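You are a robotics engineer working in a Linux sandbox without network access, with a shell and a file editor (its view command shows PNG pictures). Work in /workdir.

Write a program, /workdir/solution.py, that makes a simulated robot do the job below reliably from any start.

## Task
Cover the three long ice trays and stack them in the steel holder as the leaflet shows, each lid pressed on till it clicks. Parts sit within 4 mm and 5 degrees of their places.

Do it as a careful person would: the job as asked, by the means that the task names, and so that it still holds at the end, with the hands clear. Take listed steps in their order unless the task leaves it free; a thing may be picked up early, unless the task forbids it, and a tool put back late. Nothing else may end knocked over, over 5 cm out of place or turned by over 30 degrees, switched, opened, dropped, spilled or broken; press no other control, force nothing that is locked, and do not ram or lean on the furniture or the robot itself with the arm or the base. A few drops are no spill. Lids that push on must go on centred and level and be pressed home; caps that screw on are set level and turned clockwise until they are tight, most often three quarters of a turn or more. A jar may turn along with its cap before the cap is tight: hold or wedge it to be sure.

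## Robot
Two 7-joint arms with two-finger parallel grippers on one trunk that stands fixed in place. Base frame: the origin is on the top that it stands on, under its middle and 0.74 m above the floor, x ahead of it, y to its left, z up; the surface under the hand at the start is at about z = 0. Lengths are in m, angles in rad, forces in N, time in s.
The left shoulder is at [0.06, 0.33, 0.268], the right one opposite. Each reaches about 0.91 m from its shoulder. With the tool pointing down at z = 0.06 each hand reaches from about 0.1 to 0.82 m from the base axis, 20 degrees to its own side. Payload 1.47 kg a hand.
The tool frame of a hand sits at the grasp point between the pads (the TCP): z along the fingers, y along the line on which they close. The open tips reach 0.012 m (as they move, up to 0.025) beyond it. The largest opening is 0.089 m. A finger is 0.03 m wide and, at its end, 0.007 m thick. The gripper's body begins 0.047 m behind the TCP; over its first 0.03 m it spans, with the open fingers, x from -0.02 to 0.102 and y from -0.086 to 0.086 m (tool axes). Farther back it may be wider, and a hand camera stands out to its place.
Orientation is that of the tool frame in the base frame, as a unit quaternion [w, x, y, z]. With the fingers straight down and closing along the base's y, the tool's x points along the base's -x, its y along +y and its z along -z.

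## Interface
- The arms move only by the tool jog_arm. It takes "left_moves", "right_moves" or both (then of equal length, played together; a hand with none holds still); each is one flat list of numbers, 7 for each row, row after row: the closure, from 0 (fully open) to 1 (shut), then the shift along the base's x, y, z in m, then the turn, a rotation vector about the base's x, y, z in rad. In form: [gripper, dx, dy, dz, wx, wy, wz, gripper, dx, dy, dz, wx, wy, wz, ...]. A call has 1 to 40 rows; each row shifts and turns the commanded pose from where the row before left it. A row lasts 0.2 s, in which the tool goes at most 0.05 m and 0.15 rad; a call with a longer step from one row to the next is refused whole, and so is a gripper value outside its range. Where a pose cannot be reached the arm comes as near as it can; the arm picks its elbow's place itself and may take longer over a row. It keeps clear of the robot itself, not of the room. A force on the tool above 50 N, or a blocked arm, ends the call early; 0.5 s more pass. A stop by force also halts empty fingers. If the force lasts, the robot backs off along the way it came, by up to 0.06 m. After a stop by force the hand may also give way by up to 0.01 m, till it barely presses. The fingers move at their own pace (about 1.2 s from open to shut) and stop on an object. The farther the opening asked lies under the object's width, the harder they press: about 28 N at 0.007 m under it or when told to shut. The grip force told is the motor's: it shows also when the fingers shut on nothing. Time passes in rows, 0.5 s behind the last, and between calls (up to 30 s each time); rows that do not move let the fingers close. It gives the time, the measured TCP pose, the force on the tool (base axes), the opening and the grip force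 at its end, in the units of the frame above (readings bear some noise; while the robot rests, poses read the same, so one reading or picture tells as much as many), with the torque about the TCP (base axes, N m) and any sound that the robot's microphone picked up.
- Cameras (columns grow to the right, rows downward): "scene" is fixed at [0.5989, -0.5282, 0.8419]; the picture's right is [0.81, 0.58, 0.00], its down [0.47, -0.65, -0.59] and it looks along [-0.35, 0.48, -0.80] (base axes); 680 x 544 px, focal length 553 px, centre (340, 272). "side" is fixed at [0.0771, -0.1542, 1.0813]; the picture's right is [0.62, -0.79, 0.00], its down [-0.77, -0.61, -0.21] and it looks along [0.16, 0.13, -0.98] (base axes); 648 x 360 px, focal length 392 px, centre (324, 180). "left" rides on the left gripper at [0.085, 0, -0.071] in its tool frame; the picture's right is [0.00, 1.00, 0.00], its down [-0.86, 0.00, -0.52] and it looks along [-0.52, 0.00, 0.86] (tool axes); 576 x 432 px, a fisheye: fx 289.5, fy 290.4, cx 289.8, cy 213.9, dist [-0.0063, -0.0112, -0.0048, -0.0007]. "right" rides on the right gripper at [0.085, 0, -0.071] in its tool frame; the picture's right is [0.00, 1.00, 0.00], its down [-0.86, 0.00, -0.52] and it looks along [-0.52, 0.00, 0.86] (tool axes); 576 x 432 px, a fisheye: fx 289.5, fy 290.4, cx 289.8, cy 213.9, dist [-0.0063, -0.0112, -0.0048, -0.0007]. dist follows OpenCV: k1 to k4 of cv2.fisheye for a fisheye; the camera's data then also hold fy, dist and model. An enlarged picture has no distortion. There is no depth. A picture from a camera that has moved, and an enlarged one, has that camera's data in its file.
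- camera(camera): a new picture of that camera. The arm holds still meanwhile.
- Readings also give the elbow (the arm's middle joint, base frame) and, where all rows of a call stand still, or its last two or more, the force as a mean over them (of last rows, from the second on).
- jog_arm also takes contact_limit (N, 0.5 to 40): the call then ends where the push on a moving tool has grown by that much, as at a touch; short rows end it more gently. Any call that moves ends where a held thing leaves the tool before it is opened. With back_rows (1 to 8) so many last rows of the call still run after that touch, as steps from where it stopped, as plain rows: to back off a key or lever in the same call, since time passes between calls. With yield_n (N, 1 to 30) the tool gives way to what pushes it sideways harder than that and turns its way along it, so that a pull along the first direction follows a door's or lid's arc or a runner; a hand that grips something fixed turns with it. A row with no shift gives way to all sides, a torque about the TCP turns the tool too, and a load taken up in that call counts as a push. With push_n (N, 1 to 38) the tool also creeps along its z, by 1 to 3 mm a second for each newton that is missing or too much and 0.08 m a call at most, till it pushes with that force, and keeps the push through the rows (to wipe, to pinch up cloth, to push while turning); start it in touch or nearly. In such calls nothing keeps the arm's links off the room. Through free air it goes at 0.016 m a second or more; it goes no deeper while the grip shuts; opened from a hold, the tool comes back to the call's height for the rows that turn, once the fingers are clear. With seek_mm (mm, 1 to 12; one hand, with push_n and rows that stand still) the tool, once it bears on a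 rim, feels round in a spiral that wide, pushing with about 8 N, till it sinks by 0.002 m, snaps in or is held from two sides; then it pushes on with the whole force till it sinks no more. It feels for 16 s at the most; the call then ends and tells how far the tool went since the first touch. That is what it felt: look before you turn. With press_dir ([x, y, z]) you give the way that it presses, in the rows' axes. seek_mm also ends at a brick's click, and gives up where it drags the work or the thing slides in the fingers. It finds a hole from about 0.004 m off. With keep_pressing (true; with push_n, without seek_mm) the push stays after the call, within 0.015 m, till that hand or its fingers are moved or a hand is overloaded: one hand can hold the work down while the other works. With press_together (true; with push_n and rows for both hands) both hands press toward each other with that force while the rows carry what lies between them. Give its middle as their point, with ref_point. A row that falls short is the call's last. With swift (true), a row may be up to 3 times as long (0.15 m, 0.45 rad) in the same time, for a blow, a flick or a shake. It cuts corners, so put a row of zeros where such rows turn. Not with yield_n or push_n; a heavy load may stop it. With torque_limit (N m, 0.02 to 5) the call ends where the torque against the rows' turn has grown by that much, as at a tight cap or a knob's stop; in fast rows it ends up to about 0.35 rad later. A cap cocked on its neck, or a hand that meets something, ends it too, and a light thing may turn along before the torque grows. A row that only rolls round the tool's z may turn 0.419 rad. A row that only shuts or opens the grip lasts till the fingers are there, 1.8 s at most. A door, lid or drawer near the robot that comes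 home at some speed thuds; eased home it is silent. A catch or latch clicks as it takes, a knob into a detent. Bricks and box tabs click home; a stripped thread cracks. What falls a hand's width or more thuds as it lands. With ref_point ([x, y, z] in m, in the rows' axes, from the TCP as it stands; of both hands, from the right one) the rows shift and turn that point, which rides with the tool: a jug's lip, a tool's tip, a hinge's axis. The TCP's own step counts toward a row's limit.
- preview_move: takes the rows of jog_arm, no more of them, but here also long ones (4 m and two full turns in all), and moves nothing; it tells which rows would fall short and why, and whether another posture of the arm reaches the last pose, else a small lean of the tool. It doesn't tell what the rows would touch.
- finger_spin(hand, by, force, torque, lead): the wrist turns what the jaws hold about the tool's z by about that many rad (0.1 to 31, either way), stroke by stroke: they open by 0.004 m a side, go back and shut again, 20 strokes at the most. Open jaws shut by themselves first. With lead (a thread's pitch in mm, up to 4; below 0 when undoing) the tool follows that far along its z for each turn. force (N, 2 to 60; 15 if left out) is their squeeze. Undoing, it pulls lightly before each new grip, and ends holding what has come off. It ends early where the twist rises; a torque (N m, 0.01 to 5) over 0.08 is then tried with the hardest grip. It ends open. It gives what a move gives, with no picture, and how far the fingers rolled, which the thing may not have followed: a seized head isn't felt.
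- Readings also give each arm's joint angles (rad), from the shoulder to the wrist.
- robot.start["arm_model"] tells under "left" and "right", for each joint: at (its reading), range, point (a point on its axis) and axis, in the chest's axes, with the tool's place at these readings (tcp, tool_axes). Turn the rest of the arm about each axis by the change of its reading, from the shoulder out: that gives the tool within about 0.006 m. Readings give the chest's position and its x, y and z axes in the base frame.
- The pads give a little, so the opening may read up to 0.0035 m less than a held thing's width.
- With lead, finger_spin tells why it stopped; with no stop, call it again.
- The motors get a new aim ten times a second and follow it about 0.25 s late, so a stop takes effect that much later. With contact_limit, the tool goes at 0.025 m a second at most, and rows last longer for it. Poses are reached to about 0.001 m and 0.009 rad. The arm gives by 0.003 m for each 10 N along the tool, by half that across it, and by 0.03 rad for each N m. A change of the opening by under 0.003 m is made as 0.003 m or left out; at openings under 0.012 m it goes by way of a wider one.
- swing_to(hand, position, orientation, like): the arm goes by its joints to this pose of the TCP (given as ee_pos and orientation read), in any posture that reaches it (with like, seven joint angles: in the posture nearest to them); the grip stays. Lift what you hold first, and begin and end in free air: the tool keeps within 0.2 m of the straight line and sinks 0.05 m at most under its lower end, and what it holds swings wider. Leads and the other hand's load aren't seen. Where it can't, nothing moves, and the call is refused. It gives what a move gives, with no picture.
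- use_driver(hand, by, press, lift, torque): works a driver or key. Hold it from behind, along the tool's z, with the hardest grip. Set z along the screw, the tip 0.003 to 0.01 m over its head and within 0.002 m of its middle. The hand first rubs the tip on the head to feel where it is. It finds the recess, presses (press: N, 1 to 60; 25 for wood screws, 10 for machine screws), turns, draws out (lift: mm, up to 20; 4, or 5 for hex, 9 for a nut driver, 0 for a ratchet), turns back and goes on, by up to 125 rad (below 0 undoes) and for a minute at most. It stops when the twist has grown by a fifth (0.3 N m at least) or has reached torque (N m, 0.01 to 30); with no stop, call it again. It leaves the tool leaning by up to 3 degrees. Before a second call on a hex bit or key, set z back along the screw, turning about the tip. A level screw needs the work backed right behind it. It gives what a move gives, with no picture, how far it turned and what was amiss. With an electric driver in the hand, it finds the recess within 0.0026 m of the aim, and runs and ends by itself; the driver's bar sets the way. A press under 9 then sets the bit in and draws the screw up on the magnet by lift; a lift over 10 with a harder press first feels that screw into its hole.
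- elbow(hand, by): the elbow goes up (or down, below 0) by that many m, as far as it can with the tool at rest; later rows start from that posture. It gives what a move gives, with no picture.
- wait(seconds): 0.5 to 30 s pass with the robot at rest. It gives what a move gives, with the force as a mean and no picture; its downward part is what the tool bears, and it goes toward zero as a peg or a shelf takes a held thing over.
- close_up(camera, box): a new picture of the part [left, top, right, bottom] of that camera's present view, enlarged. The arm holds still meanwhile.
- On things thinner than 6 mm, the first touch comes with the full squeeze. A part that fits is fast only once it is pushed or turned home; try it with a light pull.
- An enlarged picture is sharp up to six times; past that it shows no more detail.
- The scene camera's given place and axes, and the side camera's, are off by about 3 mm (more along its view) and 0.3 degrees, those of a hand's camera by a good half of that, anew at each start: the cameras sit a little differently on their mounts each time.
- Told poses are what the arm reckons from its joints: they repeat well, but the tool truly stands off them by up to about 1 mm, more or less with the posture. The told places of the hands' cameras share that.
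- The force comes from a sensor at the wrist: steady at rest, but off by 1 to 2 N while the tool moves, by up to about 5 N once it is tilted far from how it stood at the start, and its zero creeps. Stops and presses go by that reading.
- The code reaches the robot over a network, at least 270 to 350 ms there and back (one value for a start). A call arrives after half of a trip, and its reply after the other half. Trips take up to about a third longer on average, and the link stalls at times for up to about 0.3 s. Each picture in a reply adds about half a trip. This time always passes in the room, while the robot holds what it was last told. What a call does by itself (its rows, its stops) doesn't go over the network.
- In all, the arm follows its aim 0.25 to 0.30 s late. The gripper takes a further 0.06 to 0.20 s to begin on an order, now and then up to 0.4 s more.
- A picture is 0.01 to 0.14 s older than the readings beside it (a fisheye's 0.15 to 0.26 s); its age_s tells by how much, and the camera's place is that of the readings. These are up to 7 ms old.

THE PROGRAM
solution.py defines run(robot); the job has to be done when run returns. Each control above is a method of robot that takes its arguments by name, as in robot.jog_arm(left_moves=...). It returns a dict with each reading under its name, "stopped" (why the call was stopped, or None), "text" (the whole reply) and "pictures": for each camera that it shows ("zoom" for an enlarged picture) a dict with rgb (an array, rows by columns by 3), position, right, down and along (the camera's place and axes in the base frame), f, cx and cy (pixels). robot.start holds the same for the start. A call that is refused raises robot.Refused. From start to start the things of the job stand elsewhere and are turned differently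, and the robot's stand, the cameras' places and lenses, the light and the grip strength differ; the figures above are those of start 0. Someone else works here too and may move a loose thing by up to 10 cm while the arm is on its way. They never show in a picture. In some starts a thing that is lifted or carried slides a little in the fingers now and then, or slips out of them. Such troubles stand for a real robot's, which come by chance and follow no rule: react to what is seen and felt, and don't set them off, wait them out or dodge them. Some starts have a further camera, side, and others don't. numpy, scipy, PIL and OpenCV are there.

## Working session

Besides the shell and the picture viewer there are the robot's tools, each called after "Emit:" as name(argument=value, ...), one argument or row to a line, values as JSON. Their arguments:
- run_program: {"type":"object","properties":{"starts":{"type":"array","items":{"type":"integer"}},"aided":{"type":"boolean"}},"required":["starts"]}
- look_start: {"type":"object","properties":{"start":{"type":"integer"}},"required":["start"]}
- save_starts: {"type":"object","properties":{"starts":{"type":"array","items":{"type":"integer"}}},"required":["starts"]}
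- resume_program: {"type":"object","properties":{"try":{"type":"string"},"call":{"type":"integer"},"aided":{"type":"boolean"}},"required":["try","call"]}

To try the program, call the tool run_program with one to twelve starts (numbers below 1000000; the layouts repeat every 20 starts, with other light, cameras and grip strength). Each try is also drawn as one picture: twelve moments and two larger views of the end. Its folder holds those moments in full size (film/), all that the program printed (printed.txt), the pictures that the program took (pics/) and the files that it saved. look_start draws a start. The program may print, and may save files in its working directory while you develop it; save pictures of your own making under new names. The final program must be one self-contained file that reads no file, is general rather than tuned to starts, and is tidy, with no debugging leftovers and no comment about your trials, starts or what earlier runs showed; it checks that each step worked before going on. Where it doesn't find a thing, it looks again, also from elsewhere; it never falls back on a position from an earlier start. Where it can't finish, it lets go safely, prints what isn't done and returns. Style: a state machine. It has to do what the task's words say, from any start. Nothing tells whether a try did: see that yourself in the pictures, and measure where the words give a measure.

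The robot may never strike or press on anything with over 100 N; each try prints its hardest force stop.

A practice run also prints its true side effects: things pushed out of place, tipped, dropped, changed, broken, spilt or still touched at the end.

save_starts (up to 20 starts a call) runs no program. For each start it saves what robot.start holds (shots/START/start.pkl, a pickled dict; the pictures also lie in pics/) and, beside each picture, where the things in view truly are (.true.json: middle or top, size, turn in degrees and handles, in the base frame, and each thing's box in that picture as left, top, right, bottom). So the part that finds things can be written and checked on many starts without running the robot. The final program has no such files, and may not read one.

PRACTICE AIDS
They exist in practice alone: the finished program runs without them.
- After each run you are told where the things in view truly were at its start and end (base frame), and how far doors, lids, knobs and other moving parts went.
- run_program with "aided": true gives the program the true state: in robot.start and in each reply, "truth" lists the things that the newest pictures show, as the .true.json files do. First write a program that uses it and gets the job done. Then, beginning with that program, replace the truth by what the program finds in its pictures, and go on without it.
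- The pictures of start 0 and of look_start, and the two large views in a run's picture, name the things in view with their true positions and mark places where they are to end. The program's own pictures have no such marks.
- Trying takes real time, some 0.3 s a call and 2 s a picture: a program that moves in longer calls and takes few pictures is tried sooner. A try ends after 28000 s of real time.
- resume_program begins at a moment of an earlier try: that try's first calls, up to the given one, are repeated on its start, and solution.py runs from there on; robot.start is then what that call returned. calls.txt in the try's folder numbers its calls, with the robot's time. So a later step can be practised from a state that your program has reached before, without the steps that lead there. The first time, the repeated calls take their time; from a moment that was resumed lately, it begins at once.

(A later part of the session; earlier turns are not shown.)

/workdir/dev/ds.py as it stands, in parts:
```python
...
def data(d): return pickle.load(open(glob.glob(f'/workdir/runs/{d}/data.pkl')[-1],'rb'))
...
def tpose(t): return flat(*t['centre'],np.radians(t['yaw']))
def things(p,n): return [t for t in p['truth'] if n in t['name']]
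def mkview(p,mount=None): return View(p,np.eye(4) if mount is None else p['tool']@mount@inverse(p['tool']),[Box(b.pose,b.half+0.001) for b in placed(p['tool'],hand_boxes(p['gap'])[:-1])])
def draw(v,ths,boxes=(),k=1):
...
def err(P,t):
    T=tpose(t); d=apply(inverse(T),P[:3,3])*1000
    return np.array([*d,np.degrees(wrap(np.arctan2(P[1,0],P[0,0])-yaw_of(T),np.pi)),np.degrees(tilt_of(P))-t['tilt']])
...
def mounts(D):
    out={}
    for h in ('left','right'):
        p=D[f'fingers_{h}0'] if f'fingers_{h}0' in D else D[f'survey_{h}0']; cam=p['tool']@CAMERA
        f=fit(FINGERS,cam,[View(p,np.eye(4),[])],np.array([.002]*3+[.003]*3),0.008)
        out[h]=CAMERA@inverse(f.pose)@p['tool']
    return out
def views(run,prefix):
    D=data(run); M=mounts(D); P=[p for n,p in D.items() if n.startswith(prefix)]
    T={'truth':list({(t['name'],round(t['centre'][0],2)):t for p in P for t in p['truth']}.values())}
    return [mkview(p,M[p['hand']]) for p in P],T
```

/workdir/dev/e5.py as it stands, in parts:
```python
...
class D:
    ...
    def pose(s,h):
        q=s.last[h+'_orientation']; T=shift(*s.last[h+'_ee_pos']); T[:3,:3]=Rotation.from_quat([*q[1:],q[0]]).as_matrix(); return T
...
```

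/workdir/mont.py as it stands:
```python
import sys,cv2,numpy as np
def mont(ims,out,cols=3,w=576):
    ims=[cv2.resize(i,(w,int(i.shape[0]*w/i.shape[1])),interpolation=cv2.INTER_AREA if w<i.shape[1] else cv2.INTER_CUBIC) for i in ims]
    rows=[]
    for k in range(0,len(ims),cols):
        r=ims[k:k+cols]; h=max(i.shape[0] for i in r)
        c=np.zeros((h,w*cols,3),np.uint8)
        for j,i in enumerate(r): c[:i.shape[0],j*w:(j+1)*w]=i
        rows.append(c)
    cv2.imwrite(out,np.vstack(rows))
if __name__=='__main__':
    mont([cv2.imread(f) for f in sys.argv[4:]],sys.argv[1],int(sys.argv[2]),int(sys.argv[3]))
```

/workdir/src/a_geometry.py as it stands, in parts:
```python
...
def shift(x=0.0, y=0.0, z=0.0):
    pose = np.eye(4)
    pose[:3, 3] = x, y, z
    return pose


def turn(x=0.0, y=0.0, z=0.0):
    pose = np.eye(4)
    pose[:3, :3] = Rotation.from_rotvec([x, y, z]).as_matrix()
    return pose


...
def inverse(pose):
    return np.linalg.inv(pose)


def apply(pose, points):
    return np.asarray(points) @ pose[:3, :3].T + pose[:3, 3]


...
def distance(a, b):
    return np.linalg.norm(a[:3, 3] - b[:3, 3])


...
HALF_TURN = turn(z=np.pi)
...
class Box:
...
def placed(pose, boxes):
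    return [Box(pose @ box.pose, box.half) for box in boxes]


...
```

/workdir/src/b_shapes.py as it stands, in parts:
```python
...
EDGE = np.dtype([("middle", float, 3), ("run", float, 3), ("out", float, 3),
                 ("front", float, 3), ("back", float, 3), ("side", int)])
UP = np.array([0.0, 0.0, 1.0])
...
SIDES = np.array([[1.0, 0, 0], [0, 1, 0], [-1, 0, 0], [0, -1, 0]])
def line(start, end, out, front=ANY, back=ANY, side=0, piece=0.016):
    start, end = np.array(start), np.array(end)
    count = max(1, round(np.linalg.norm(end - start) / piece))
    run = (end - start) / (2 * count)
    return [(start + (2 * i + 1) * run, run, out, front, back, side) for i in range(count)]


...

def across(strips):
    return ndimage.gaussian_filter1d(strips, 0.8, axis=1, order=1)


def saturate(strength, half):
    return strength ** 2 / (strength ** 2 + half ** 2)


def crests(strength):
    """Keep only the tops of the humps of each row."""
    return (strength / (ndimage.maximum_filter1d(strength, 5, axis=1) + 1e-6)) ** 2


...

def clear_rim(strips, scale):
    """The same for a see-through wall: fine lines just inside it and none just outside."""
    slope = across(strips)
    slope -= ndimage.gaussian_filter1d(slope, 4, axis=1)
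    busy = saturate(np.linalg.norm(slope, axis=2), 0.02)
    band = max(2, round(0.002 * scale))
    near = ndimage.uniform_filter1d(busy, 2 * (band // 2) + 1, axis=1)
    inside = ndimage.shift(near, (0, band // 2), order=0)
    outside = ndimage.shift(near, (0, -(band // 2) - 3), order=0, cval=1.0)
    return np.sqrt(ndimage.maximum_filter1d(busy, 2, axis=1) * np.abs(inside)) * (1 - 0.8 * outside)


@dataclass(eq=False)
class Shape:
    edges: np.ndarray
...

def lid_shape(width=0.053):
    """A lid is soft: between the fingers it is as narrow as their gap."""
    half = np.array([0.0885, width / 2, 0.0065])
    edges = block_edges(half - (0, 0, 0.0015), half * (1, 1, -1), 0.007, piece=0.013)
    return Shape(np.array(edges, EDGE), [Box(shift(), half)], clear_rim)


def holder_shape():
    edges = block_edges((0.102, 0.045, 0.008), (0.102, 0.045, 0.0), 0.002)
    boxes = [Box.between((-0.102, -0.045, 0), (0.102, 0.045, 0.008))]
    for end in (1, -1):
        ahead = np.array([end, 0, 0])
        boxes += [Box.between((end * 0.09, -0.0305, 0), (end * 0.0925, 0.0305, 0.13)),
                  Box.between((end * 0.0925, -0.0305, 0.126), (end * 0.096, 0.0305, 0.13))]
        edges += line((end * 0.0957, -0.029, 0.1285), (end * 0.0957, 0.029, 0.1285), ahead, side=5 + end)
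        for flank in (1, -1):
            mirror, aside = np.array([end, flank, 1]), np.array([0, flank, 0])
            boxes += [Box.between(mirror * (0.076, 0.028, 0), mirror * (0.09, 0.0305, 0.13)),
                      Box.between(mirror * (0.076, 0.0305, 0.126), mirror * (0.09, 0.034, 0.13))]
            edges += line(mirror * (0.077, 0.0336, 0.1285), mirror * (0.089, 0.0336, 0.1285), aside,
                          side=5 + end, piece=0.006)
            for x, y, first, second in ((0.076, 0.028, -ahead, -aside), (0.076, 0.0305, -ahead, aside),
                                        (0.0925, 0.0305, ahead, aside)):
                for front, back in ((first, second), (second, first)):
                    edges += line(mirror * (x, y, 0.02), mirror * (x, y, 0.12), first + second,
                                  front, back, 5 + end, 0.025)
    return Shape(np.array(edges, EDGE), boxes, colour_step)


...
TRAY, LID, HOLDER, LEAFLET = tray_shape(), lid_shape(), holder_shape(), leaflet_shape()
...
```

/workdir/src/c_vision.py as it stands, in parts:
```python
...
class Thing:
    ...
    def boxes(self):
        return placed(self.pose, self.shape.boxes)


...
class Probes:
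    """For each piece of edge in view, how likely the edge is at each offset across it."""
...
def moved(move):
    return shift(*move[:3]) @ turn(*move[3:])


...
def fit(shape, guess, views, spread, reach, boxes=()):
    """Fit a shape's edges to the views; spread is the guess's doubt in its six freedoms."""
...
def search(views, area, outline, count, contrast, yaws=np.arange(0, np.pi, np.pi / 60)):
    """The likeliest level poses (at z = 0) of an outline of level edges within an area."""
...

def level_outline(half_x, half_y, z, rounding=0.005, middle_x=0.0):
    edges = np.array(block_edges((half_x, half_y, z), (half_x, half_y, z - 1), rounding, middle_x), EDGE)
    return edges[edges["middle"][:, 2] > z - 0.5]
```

View /tmp/m.png

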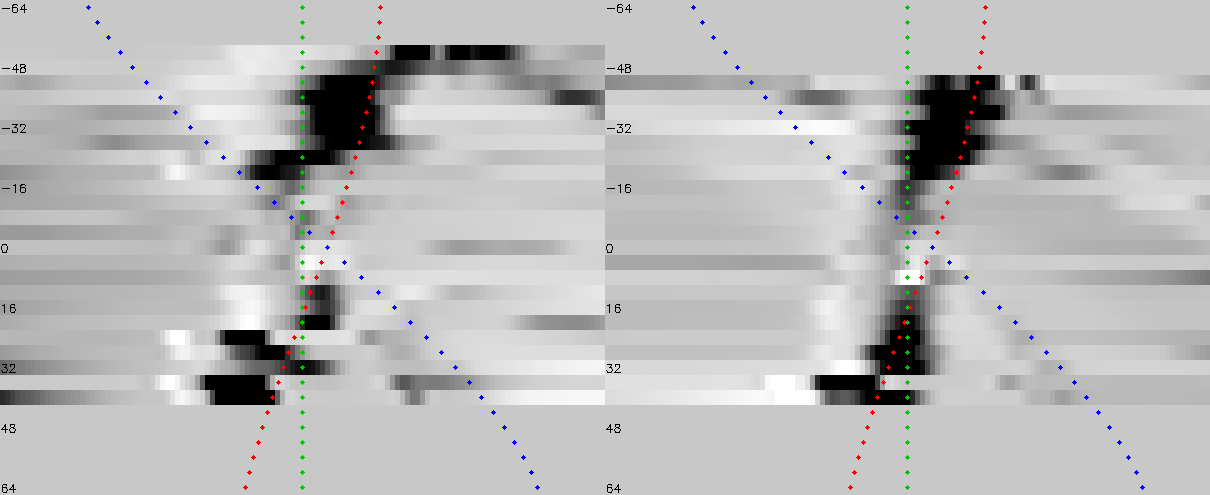

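```bash
cd /workdir && python3 - <<'E'
s=open('src/b_shapes.py').read()
a=s.index('def clear_rim'); b=s.index('@dataclass(eq=False)\nclass Shape')
s=s[:a]+'''def dark_line(strips, scale):
    """The same for the thin dark band that the rim of a clear lid shows as."""
    grey = ndimage.gaussian_filter1d(strips.mean(2), 0.5, axis=1)
    depth = ndimage.grey_closing(grey, size=(1, 2 * round(0.002 * scale) + 3)) - grey
    strength = ndimage.gaussian_filter1d(depth, 0.0005 * scale, axis=1)
    return saturate(strength, 0.1) * crests(strength, 2 * round(0.0015 * scale) + 3)


'''+s[b:]
s=s.replace('''def crests(strength):''','def crests(strength, width=5):').replace('maximum_filter1d(strength, 5, axis=1)','maximum_filter1d(strength, width, axis=1)')
a=s.index('def lid_shape'); b=s.index('def holder_shape')
s=s[:a]+'''def lid_shape(width=0.053):
    """A lid is soft: between the fingers it is as narrow as their gap."""
    rim = level_outline(0.0874, width * 0.489, 0.0056, 0.006)
    return Shape(rim, [Box(shift(), np.array([0.0885, width / 2, 0.0065]))], dark_line)


'''+s[b:]
s=s.replace('''def across(strips):''','''def level_outline(half_x, half_y, z, rounding=0.005, middle_x=0.0):
    """A level rectangle that shows from all sides."""
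    edges, half = [], np.array([half_x, half_y, 0])
    for side, normal in enumerate(SIDES):
        along = np.cross(UP, normal)
        middle, run = normal * half + (middle_x, 0, z), along * (np.abs(along) @ half - rounding)
        edges += line(middle - run, middle + run, normal, side=side, piece=0.014)
    return np.array(edges, EDGE)


def across(strips):''')
open('src/b_shapes.py','w').write(s)
s=open('src/c_vision.py').read()
s=s[:s.index('\n\ndef level_outline')]
open('src/c_vision.py','w').write(s)
E
cat > /tmp/g.py <<'E'
import sys; sys.path.insert(0,'/workdir/dev')
from ds import *
ims=[]; LV=np.array([.005,.005,0,0,0,.04]); FR=np.array([.005,.005,.004,.12,.06,.04])
def pick(F,n):
    out=[]
    for f in sorted(F,key=lambda t:-t.score):
        if all(distance(f.pose,o.pose)>0.02 for o in out): out.append(f)
    return out[:n]
def near(ts,P): return min(ts,key=lambda t:distance(tpose(t),P))
for run in [f'010_start{s}' for s in range(30,38)]+[f'009_start{s}' for s in range(20,30)]:
    V,T=views(run,'survey_right')
    H=Thing(HOLDER,tpose(things(T,'holder')[0])@shift(z=-.065)).boxes()
    A=((0.05,-0.62),(0.62,0.1)); t0=time.time()
    C=search(V,A,level_outline(0.087,0.026,0.025),20,0.04); t1=time.time()
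    F=pick([fit(LID,c@shift(z=.02),V,FR,0.014,H) for c in C],5)
    print(run,[(round(f.score,2).item(),int(np.linalg.norm(err(f.pose,near(things(T,'milky'),f.pose))[:3]))) for f in F],[[i for i,c in enumerate(C) if np.linalg.norm(err(c,t)[:2])<12][:1] for t in things(T,'milky')],round(t1-t0),round(time.time()-t1),*[err(f.pose,near(things(T,'milky'),f.pose)).round(1) for f in F[:3]])
E
python3 /tmp/g.py
```

```text
010_start30 [(0.85, 1), (0.72, 2), (0.62, 2), (0.58, 27), (0.56, 30)] [[0], [1], [3]] 2 3 [-0.5 -0.4 -1.8  0.5  0.5] [-0.7 -0.4 -2.1  0.3  0.3] [-0.3 -0.9 -2.2  0.2 -0.9]
010_start31 [(0.93, 1), (0.7, 1), (0.65, 0), (0.46, 26), (0.43, 32)] [[0], [1], [2]] 2 3 [-0.8 -0.3 -1.1  0.7 -0.3] [ 0.7 -0.7 -1.3  0.2  1.8] [-0.3  0.4 -0.4 -0.5 -0.7]
010_start32 [(0.88, 0), (0.85, 1), (0.74, 0), (0.43, 117), (0.4, 220)] [[2], [0], [1]] 2 2 [ 0.7  0.3 -0.2 -0.1  0.2] [-0.1  1.7 -0.6  0.5 -0.3] [ 0.9 -0.1 -0.2 -0.4 -0.5]
010_start33 [(0.8, 2), (0.74, 1), (0.74, 1), (0.51, 31), (0.51, 26)] [[0], [1], [2]] 2 3 [-0.4  0.7 -1.9  0.  -0.4] [ 0.4  0.8 -0.8  0.5  0.4] [-0.9 -0.1 -0.9 -0.4  0.2]
010_start34 [(0.85, 1), (0.79, 1), (0.71, 1), (0.49, 22), (0.48, 249)] [[2], [0], [1]] 2 3 [ 1.3 -0.5 -0.4  0.2  1.6] [ 0.  -1.3  0.   0.2 -0.5] [-1.2  0.  -1.1 -0.4 -1.7]
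010_start35 [(0.84, 0), (0.75, 1), (0.67, 1), (0.52, 29), (0.52, 29)] [[0], [1], [2]] 2 3 [-0.9 -0.3 -0.4 -0.1 -1. ] [-0.5  0.1 -1.2 -0.2  0.1] [-0.7  0.1 -1.6 -0.2  1.3]
010_start36 [(0.82, 2), (0.81, 2), (0.73, 1), (0.51, 42), (0.5, 271)] [[0], [1], [3]] 2 2 [-2.3  0.4  0.8  0.6  0.9] [ 2.2 -0.1  0.2  0.3  0.7] [ 1.8 -0.2 -0.1 -0.3  0.9]
010_start37 [(0.76, 1), (0.74, 1), (0.68, 1), (0.52, 96), (0.51, 281)] [[2], [0], [1]] 2 3 [-0.3  0.5 -1.3  0.2  0.5] [-0.5  0.2 -1.2 -0.1  0.9] [ 0.7  0.5 -0.9 -0.5  0.3]
009_start20 [(0.91, 1), (0.71, 1), (0.62, 27), (0.59, 0), (0.57, 32)] [[1], [6], [4]] 1 1 [-0.9  0.3 -1.4  0.2 -1.4] [-0.   0.1 -1.4 -0.   2.1] [27.8  0.3 -2.4  0.1  2.5]
009_start21 [(0.86, 1), (0.5, 1), (0.45, 1), (0.44, 96), (0.44, 29)] [[0], [8], [7]] 1 1 [ 0.4 -0.9  0.   0.4 -1. ] [ 0.   0.3 -1.4 -0.1  1.4] [-0.4 -0.  -1.3  0.2  2.1]
009_start22 [(0.79, 2), (0.71, 1), (0.55, 215), (0.53, 0), (0.39, 67)] [[0], [3], [1]] 1 1 [ 0.5 -0.2 -2.6  0.1 -3.2] [ 1.1  0.9  0.4  1.  -1.5] [214.7  15.   -2.5 -65.3   3.7]
009_start23 [(0.85, 0), (0.81, 1), (0.62, 31), (0.47, 2), (0.44, 28)] [[1], [5], [0]] 1 1 [-0.5  0.3  0.  -0.6 -1.1] [-1.3  1.   0.2 -0.3 -1.7] [-31.4   1.1  -0.8   0.2  -1.1]
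009_start24 [(0.59, 243), (0.55, 1), (0.54, 2), (0.49, 183), (0.43, 34)] [[2], [5], [0]] 1 1 [-242.7   -8.   -12.2  -81.4   -2. ] [ 0.2  1.9  0.4  0.3 -1.8] [ 0.5  1.4 -1.8  0.3  2.6]
009_start25 [(0.61, 1), (0.57, 1), (0.52, 29), (0.52, 2), (0.47, 29)] [[0], [7], [5]] 1 1 [-0.1 -1.6 -0.4  0.1 -1.5] [ 0.7 -0.5  1.  -0.3  1.7] [-29.4  -0.7   1.3  -0.2   1.4]
009_start26 [(0.61, 2), (0.59, 2), (0.56, 2), (0.52, 321), (0.52, 27)] [[1], [4], [10]] 1 1 [0.1 2.1 0.5 0.5 2.5] [-1.1 -0.8 -2.3 -0.6  3.4] [ 0.6 -1.1 -1.7  0.1  1.3]
009_start27 [(0.81, 1), (0.7, 1), (0.65, 1), (0.59, 25), (0.54, 29)] [[0], [4], [1]] 1 1 [-1.   0.3  0.3 -0.4 -1.3] [1.4 0.6 0.4 0.6 1.2] [ 1.2 -0.1 -1.4  0.5  8.3]
009_start28 [(0.71, 0), (0.62, 32), (0.61, 1), (0.57, 1), (0.56, 96)] [[1], [5], [8]] 1 1 [ 0.7 -0.1 -0.   0.5  2.1] [32.3  0.3 -6.5  0.1  6.7] [ 0.8 -0.5 -1.   0.8  2.2]
009_start29 [(0.8, 3), (0.64, 2), (0.61, 1), (0.6, 31), (0.59, 31)] [[3], [4], [1]] 1 1 [ 2.  -0.6 -3.3  0.4  0.9] [-1.5  1.3 -1.9  0.8 -1.2] [ 1.6 -0.4  0.5  0.3 -0. ]
```

```bash
cd /workdir && cat > /tmp/h.py <<'E'
import sys; sys.path.insert(0,'/workdir/dev')
from ds import *
rng=np.random.default_rng(0)
def near(ts,P): return min(ts,key=lambda t:distance(tpose(t),P))
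R={}
for s in range(20,30):
    D=data(f'009_start{s}'); M=mounts(D)
    for n,p in D.items():
        kind,tag=n.split('_')
        if kind not in('look','pre','held','over','placed','holder'): continue
        v=mkview(p,M[p['hand']]); lid='milky' in tag; name='milky' if lid else tag[:-1]
        Hs=things(p,'holder'); H=[b for t in Hs for b in Thing(HOLDER,tpose(t)@shift(z=-.065)).boxes()]
        if not things(p,name): continue
        t=near(things(p,name),D['pre_'+tag]['tool']@shift(z=.07) if kind in('look','pre') else p['tool']); T=tpose(t)
        if kind in('holder','over','placed'):
            occ=[b for o in things(p,'long') for b in placed(tpose(o),(lid_shape(p['gap'] if o is t and kind!='placed' else .053) if 'lid' in o['name'] else TRAY).boxes)]
            TH=tpose(Hs[0])@shift(z=-.065); f=fit(HOLDER,TH@moved(rng.normal(size=6)*[.002,.002,0,0,0,.01]),[v],np.array([.003,.003,.0005,0,0,.02]),0.008,occ)
            g=fit(HOLDER,TH@turn(z=(a:=rng.uniform(0,6.28)))@shift(rng.uniform(.02,.1))@turn(z=-a),[v],np.array([.003,.003,.0005,0,0,.02]),0.008,occ)
            R.setdefault('H '+kind+' '+name[:1].replace('b','t').replace('r','t'),[]).append([*err(f.pose@shift(z=.065),Hs[0]),f.score,g.score])
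        if kind=='holder': continue
        if kind in('look','pre') and t['tilt']>0: continue
        sh=TRAY if not lid else lid_shape(p['gap']) if kind in('held','over') else LID
        sp=np.array([.004,.004,.001,.02,.02,.02]) if kind in('look','pre','placed') else np.array([.005,.001,.005,.01,.06,.01])
        if kind in('held','over') and distance(T,p['tool'])>0.05: continue
        f=fit(sh,T@moved(rng.normal(size=6)*sp*.7),[v],sp,0.012,H)
        g=fit(sh,T@turn(z=(a:=rng.uniform(0,6.28)))@shift(rng.uniform(.02,.06))@turn(z=-a),[v],sp,0.012,H)
        R.setdefault(kind+(' lid' if lid else ' tray'),[]).append([*err(f.pose,t),f.score,g.score if distance(g.pose,T)>0.005 else 0])
for k,a in sorted(R.items()):
    a=np.array(a); print(k,len(a),'mean',a[:,:5].mean(0),'sd',a[:,:5].std(0),'max',abs(a[:,:5]).max(0),'score',np.percentile(a[:,5],[0,10,50]),'false',np.percentile(a[:,6],[50,90,100]))
E
python3 /tmp/h.py
```

```text
H holder m 15 mean [ 0.1  -0.57  0.04 -0.2   0.  ] sd [1.16 1.64 0.08 0.71 0.  ] max [2.94 4.62 0.17 1.7  0.  ] score [0.51 0.55 0.67] false [0.16 0.4  0.5 ]
H holder t 23 mean [ 0.13 -0.07  0.02  0.2   0.  ] sd [1.1  0.88 0.05 0.35 0.  ] max [4.31 2.46 0.12 0.85 0.  ] score [0.31 0.4  0.46] false [0.09 0.26 0.49]
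H over m 15 mean [-0.55 -0.22 -0.07 -0.16  0.  ] sd [1.49 0.91 0.05 0.43 0.  ] max [4.03 1.83 0.14 0.77 0.  ] score [0. 0. 0.] false [0.04 0.12 0.18]
H over t 23 mean [ 0.06 -0.05 -0.   -0.18  0.  ] sd [2.53 1.45 0.   0.53 0.  ] max [5.75 2.95 0.   1.04 0.  ] score [0. 0. 0.] false [0.   0.06 0.12]
H placed m 15 mean [ 0.7  -0.   -0.23 -0.16  0.  ] sd [2.78 0.84 0.1  0.5  0.  ] max [7.59 2.19 0.47 0.9  0.  ] score [0.63 0.66 0.73] false [0.13 0.2  0.48]
H placed t 23 mean [ 0.49 -0.04 -0.16 -0.01  0.  ] sd [2.62 1.01 0.14 0.55 0.  ] max [5.55 2.63 0.4  0.98 0.  ] score [0.41 0.63 0.78] false [0.14 0.38 0.48]
held lid 15 mean [-0.71 -0.02 -6.83 -0.07  0.43] sd [0.53 0.52 0.74 0.17 0.61] max [1.4  1.32 7.96 0.38 1.14] score [0.44 0.46 0.51] false [0.26 0.46 0.86]
held tray 23 mean [-1.74  0.02 -2.22  0.14  1.07] sd [0.6  0.34 0.67 0.28 0.69] max [3.16 0.71 3.3  0.82 1.8 ] score [0.73 0.74 0.78] false [0.12 0.3  0.73]
look lid 18 mean [ 0.93  0.35  0.07 -0.03  1.08] sd [0.76 0.95 0.47 0.3  0.48] max [1.93 1.77 0.92 0.63 2.04] score [0.31 0.4  0.51] false [0.21 0.47 0.57]
look tray 30 mean [-0.17 -0.11 -0.1   0.05  0.44] sd [0.58 0.71 0.35 0.37 0.27] max [1.25 2.94 0.91 0.56 1.24] score [0.52 0.7  0.79] false [0.17 0.73 0.84]
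over lid 15 mean [ 2.05 -0.09 -6.89  0.01  0.43] sd [4.21 0.64 0.83 0.12 0.62] max [10.16  1.18  8.64  0.23  1.34] score [0.45 0.47 0.64] false [0.12 0.34 0.61]
over tray 23 mean [-1.84  0.15 -2.51  0.12  1.38] sd [0.44 0.53 0.62 0.22 0.67] max [2.82 1.1  3.55 0.43 2.5 ] score [0.72 0.74 0.77] false [0.09 0.2  0.7 ]
placed lid 15 mean [ 0.35 -0.13 -0.24  0.03  1.25] sd [4.25 0.63 0.78 0.25 0.71] max [6.41 1.87 1.55 0.64 3.04] score [0.54 0.59 0.72] false [0.29 0.5  0.6 ]
placed tray 23 mean [ 0.21 -0.11 -0.13  0.02  0.97] sd [0.6  0.67 0.51 0.27 0.39] max [1.55 1.2  1.04 0.5  1.67] score [0.72 0.76 0.81] false [0.16 0.74 0.89]
pre lid 18 mean [ 0.32  0.08 -1.16  0.19  1.18] sd [0.46 0.6  0.61 0.25 0.55] max [1.35 1.56 2.23 0.55 2.56] score [0.46 0.58 0.71] false [0.25 0.67 0.78]
pre tray 30 mean [ 0.11 -0.18 -0.04  0.06  0.73] sd [0.57 0.45 0.48 0.36 0.49] max [1.24 1.15 1.07 0.57 2.11] score [0.63 0.74 0.85] false [0.13 0.35 0.83]
```

```bash
cd /workdir && cat > /tmp/a.py <<'E'
import sys; sys.path.insert(0,'/workdir/dev')
from ds import *
D=data('009_start20'); M=mounts(D); ims=[]
for n in ('held_milky0','held_red1','placed_black0','placed_milky1'):
    p=D[n]; v=mkview(p,M[p['hand']]); ths=[]
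    for t in things(p,'long')+things(p,'holder'):
        sh=HOLDER if 'holder' in t['name'] else TRAY if 'tray' in t['name'] else lid_shape(p['gap']) if n.startswith('held') and t['centre'][2]>.15 else LID
        if t['centre'][2]>.15 or sh is HOLDER or (sh is LID and t['centre'][2]>.08): ths.append(Thing(sh,tpose(t)@shift(z=-.065*(sh is HOLDER))))
    ims.append(draw(v,ths,k=1.5))
mont(ims,'/tmp/m.png',2,864)
E
python3 /tmp/a.py
```

```text
(no output)
```

View /tmp/m.png

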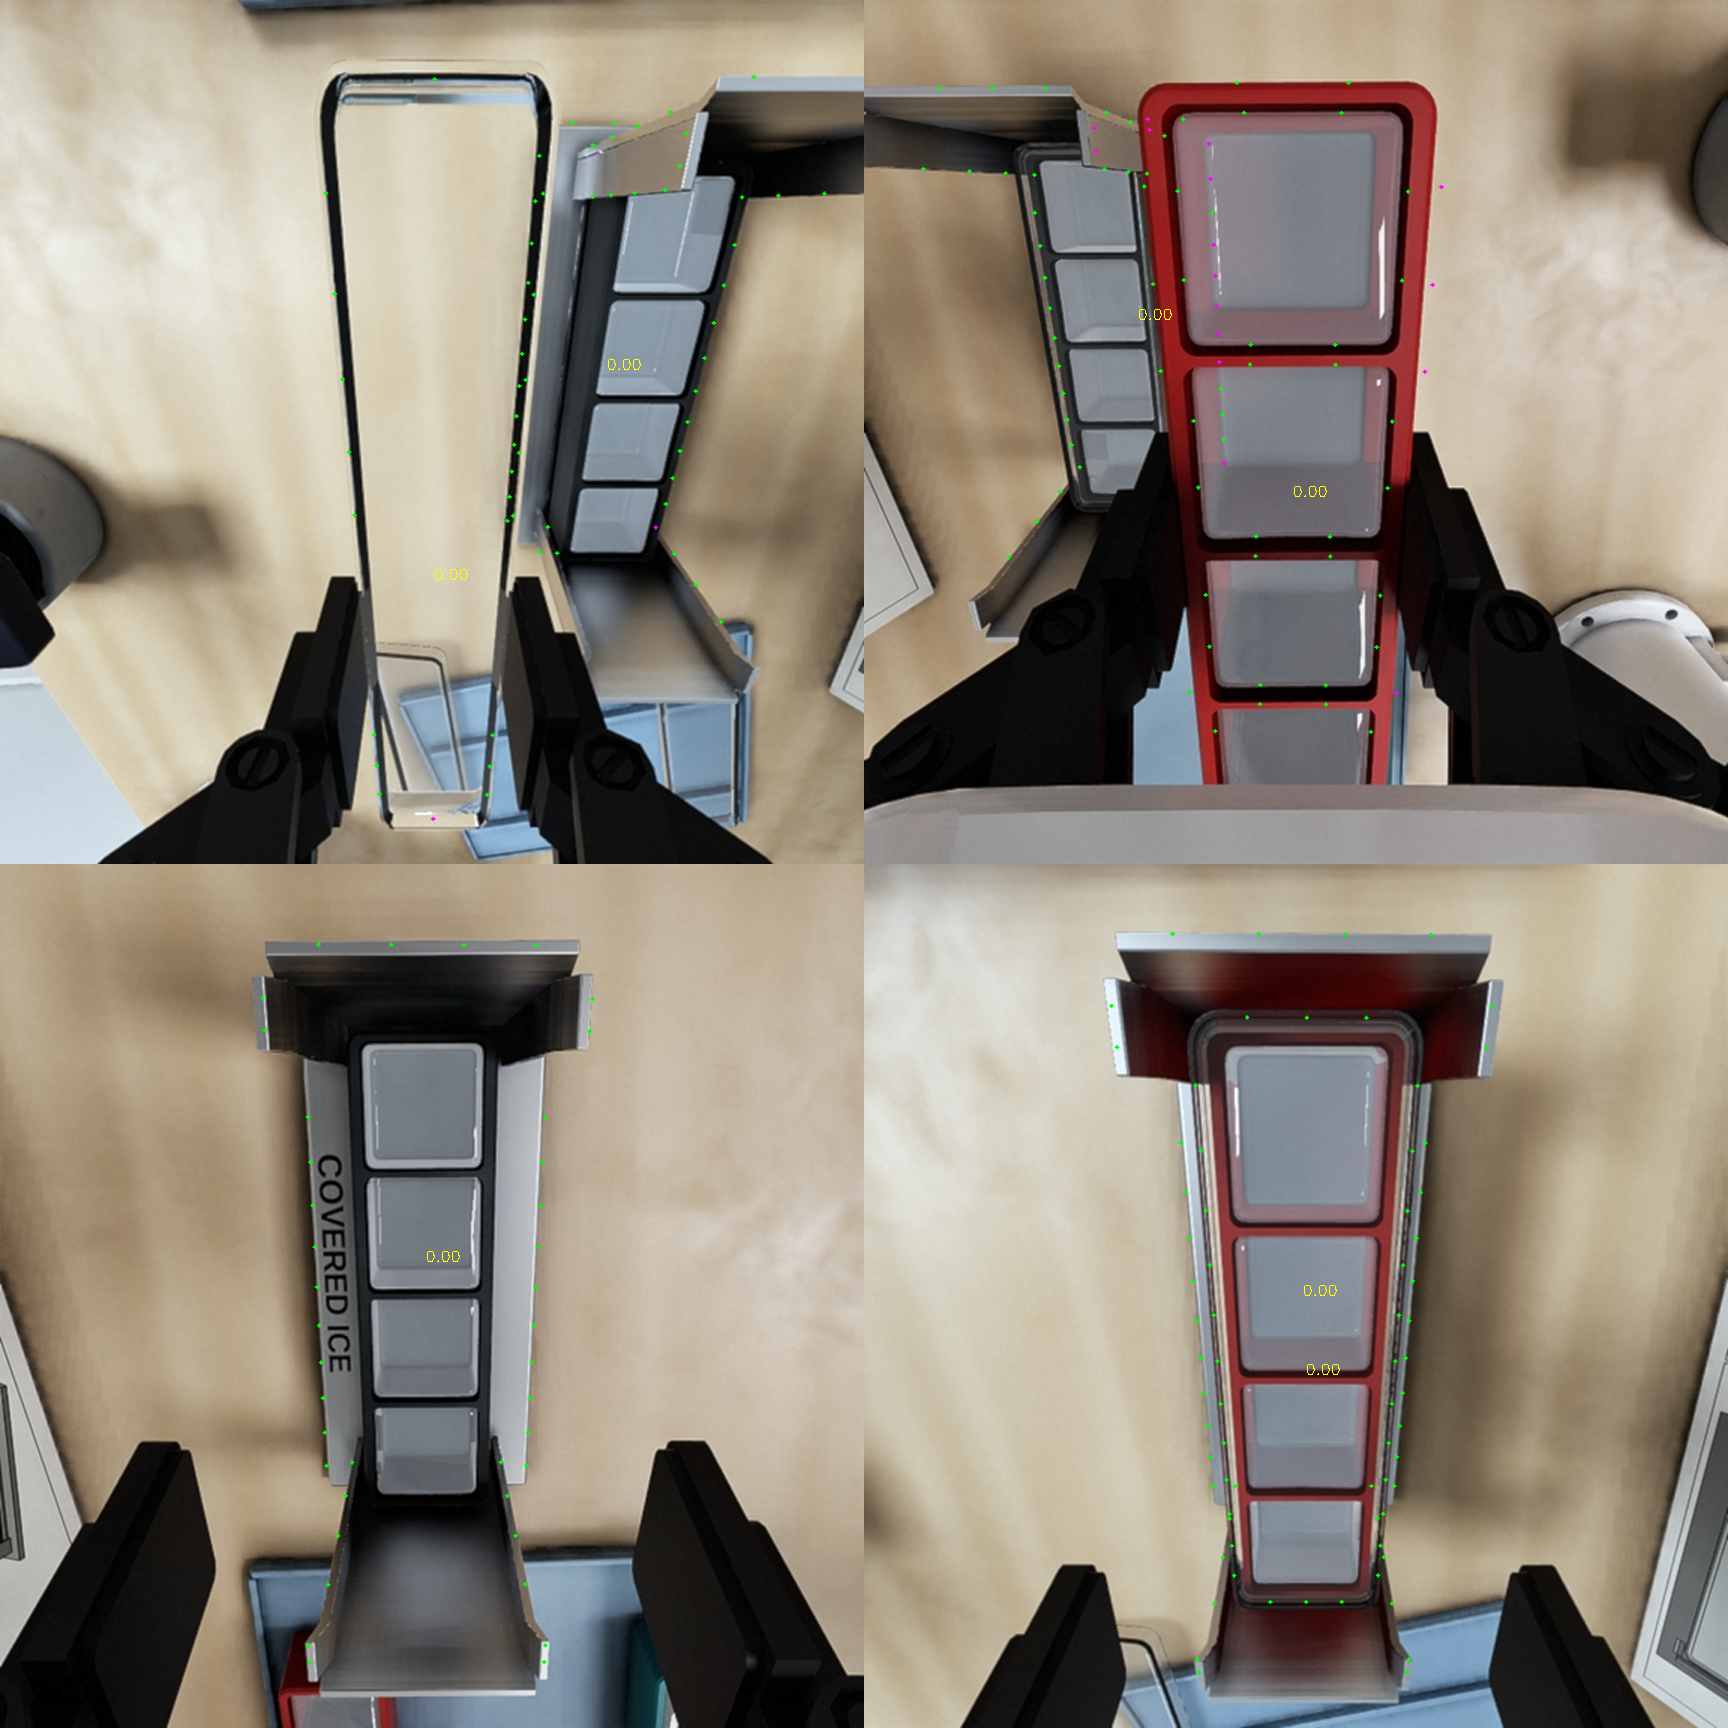

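```bash
cd /workdir && cat > /tmp/p.py <<'E'
import sys; sys.path.insert(0,'/workdir/dev')
from ds import *
R={}
def add(key,sh,T,v,occ=()):
    if (apply(inverse(T),v.pose[:3,3]))[0]<0: T=T@HALF_TURN
    P=Probes(sh,T,[v],0.005,occ)
    for q,n,pr in zip(apply(inverse(T),P.points)*1000,P.normals@T[:3,:3],P.profiles):
        if sh is H2 and 15<q[2]<120: k=('v',q[0].round(1),abs(q[1]).round(1))
        else: k=('x',q[0].round(1),q[2].round(1)) if abs(n[0])>abs(n[1]) else ('y',abs(q[1]).round(1),q[2].round(1))
        R.setdefault((key,)+tuple(map(str,k)),[]).append(pr)
e=list(HOLDER.edges); H2=Shape(np.array(e,EDGE),[b for b in HOLDER.boxes if b.half[2]>0.003],colour_step)
for s in range(20,30):
    D=data(f'009_start{s}'); M=mounts(D)
    for n,p in D.items():
        kind,tag=n.split('_'); v=mkview(p,M[p['hand']])
        hi=[t for t in things(p,'long') if t['centre'][2]>0.15]
        if kind=='held' and hi and hi[0]['tilt']<1:
            if 'milky' in tag: print(hi[0]['size'],p['gap'],end='; ')
            add('held '+('lid' if 'milky' in tag else 'tray'),lid_shape(p['gap']) if 'milky' in tag else TRAY,tpose(hi[0]),v)
        if kind=='placed':
            occ=[b for o in things(p,'long') for b in placed(tpose(o),(LID if 'lid' in o['name'] else TRAY).boxes)]
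            add('H',H2,tpose(things(p,'holder')[0])@shift(z=-.065),v,occ)
print()
o=np.linspace(-5,5,81)
for k,a in sorted(R.items()):
    m=np.mean(a,0); pk=np.where((m==ndimage.maximum_filter1d(m,9))&(m>0.15))[0]
    if len(a)>8: print(*k,len(a),[(round(o[i],1).item(),round(m[i],2).item()) for i in pk])
E
python3 /tmp/p.py
```

```text
[0.177, 0.053, 0.013] 0.0323; [0.177, 0.053, 0.013] 0.0315; [0.177, 0.053, 0.013] 0.0315; [0.177, 0.053, 0.013] 0.0312; [0.177, 0.053, 0.013] 0.0312; [0.177, 0.053, 0.013] 0.0316; [0.177, 0.053, 0.013] 0.0313; [0.177, 0.053, 0.013] 0.0316; [0.177, 0.053, 0.013] 0.0313; [0.177, 0.053, 0.013] 0.0315; [0.177, 0.053, 0.013] 0.0313; 
H v -76.0 30.5 218 [(-5.0, 0.42), (-2.8, 0.56), (0.0, 0.55)]
H x -95.7 128.5 152 [(-5.0, 0.33), (-3.5, 0.3), (0.4, 0.49), (2.2, 0.38)]
H x 95.7 128.5 152 [(-5.0, 0.27), (-4.4, 0.27), (-1.8, 0.38), (0.8, 0.28)]
H y 33.6 128.5 304 [(-5.0, 0.33), (-1.6, 0.38), (0.0, 0.26), (0.9, 0.29)]
H y 45.0 8.0 760 [(-2.5, 0.28), (0.0, 0.48), (3.1, 0.38)]
held lid x -87.4 5.6 11 [(-5.0, 0.16), (1.6, 0.5)]
held lid x 87.4 5.6 11 [(-0.8, 0.39), (0.0, 0.4)]
held lid y 15.3 5.6 79 [(-1.1, 0.69)]
held lid y 15.4 5.6 47 [(-1.2, 0.69)]
held lid y 15.5 5.6 35 [(-1.1, 0.68)]
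held lid y 15.8 5.6 16 [(-1.1, 0.95)]
held tray x -1.2 20.0 34 [(-0.6, 0.42), (0.9, 0.53)]
held tray x -40.2 17.5 34 [(-0.5, 0.5)]
held tray x -43.2 20.0 34 [(-0.2, 0.63), (1.1, 0.37)]
held tray x 1.8 17.5 34 [(-0.2, 0.52)]
held tray x 40.8 20.0 34 [(-1.8, 0.33), (0.2, 0.5)]
held tray x 43.8 17.5 34 [(0.0, 0.5)]
held tray x 82.2 17.5 34 [(-3.4, 0.17), (-0.2, 0.38), (0.6, 0.26)]
held tray x 86.0 20.0 34 [(-2.6, 0.39), (0.0, 0.47)]
held tray y 19.2 17.5 226 [(0.6, 0.46)]
held tray y 24.0 20.0 145 [(-4.6, 0.27), (-1.0, 0.32)]
```

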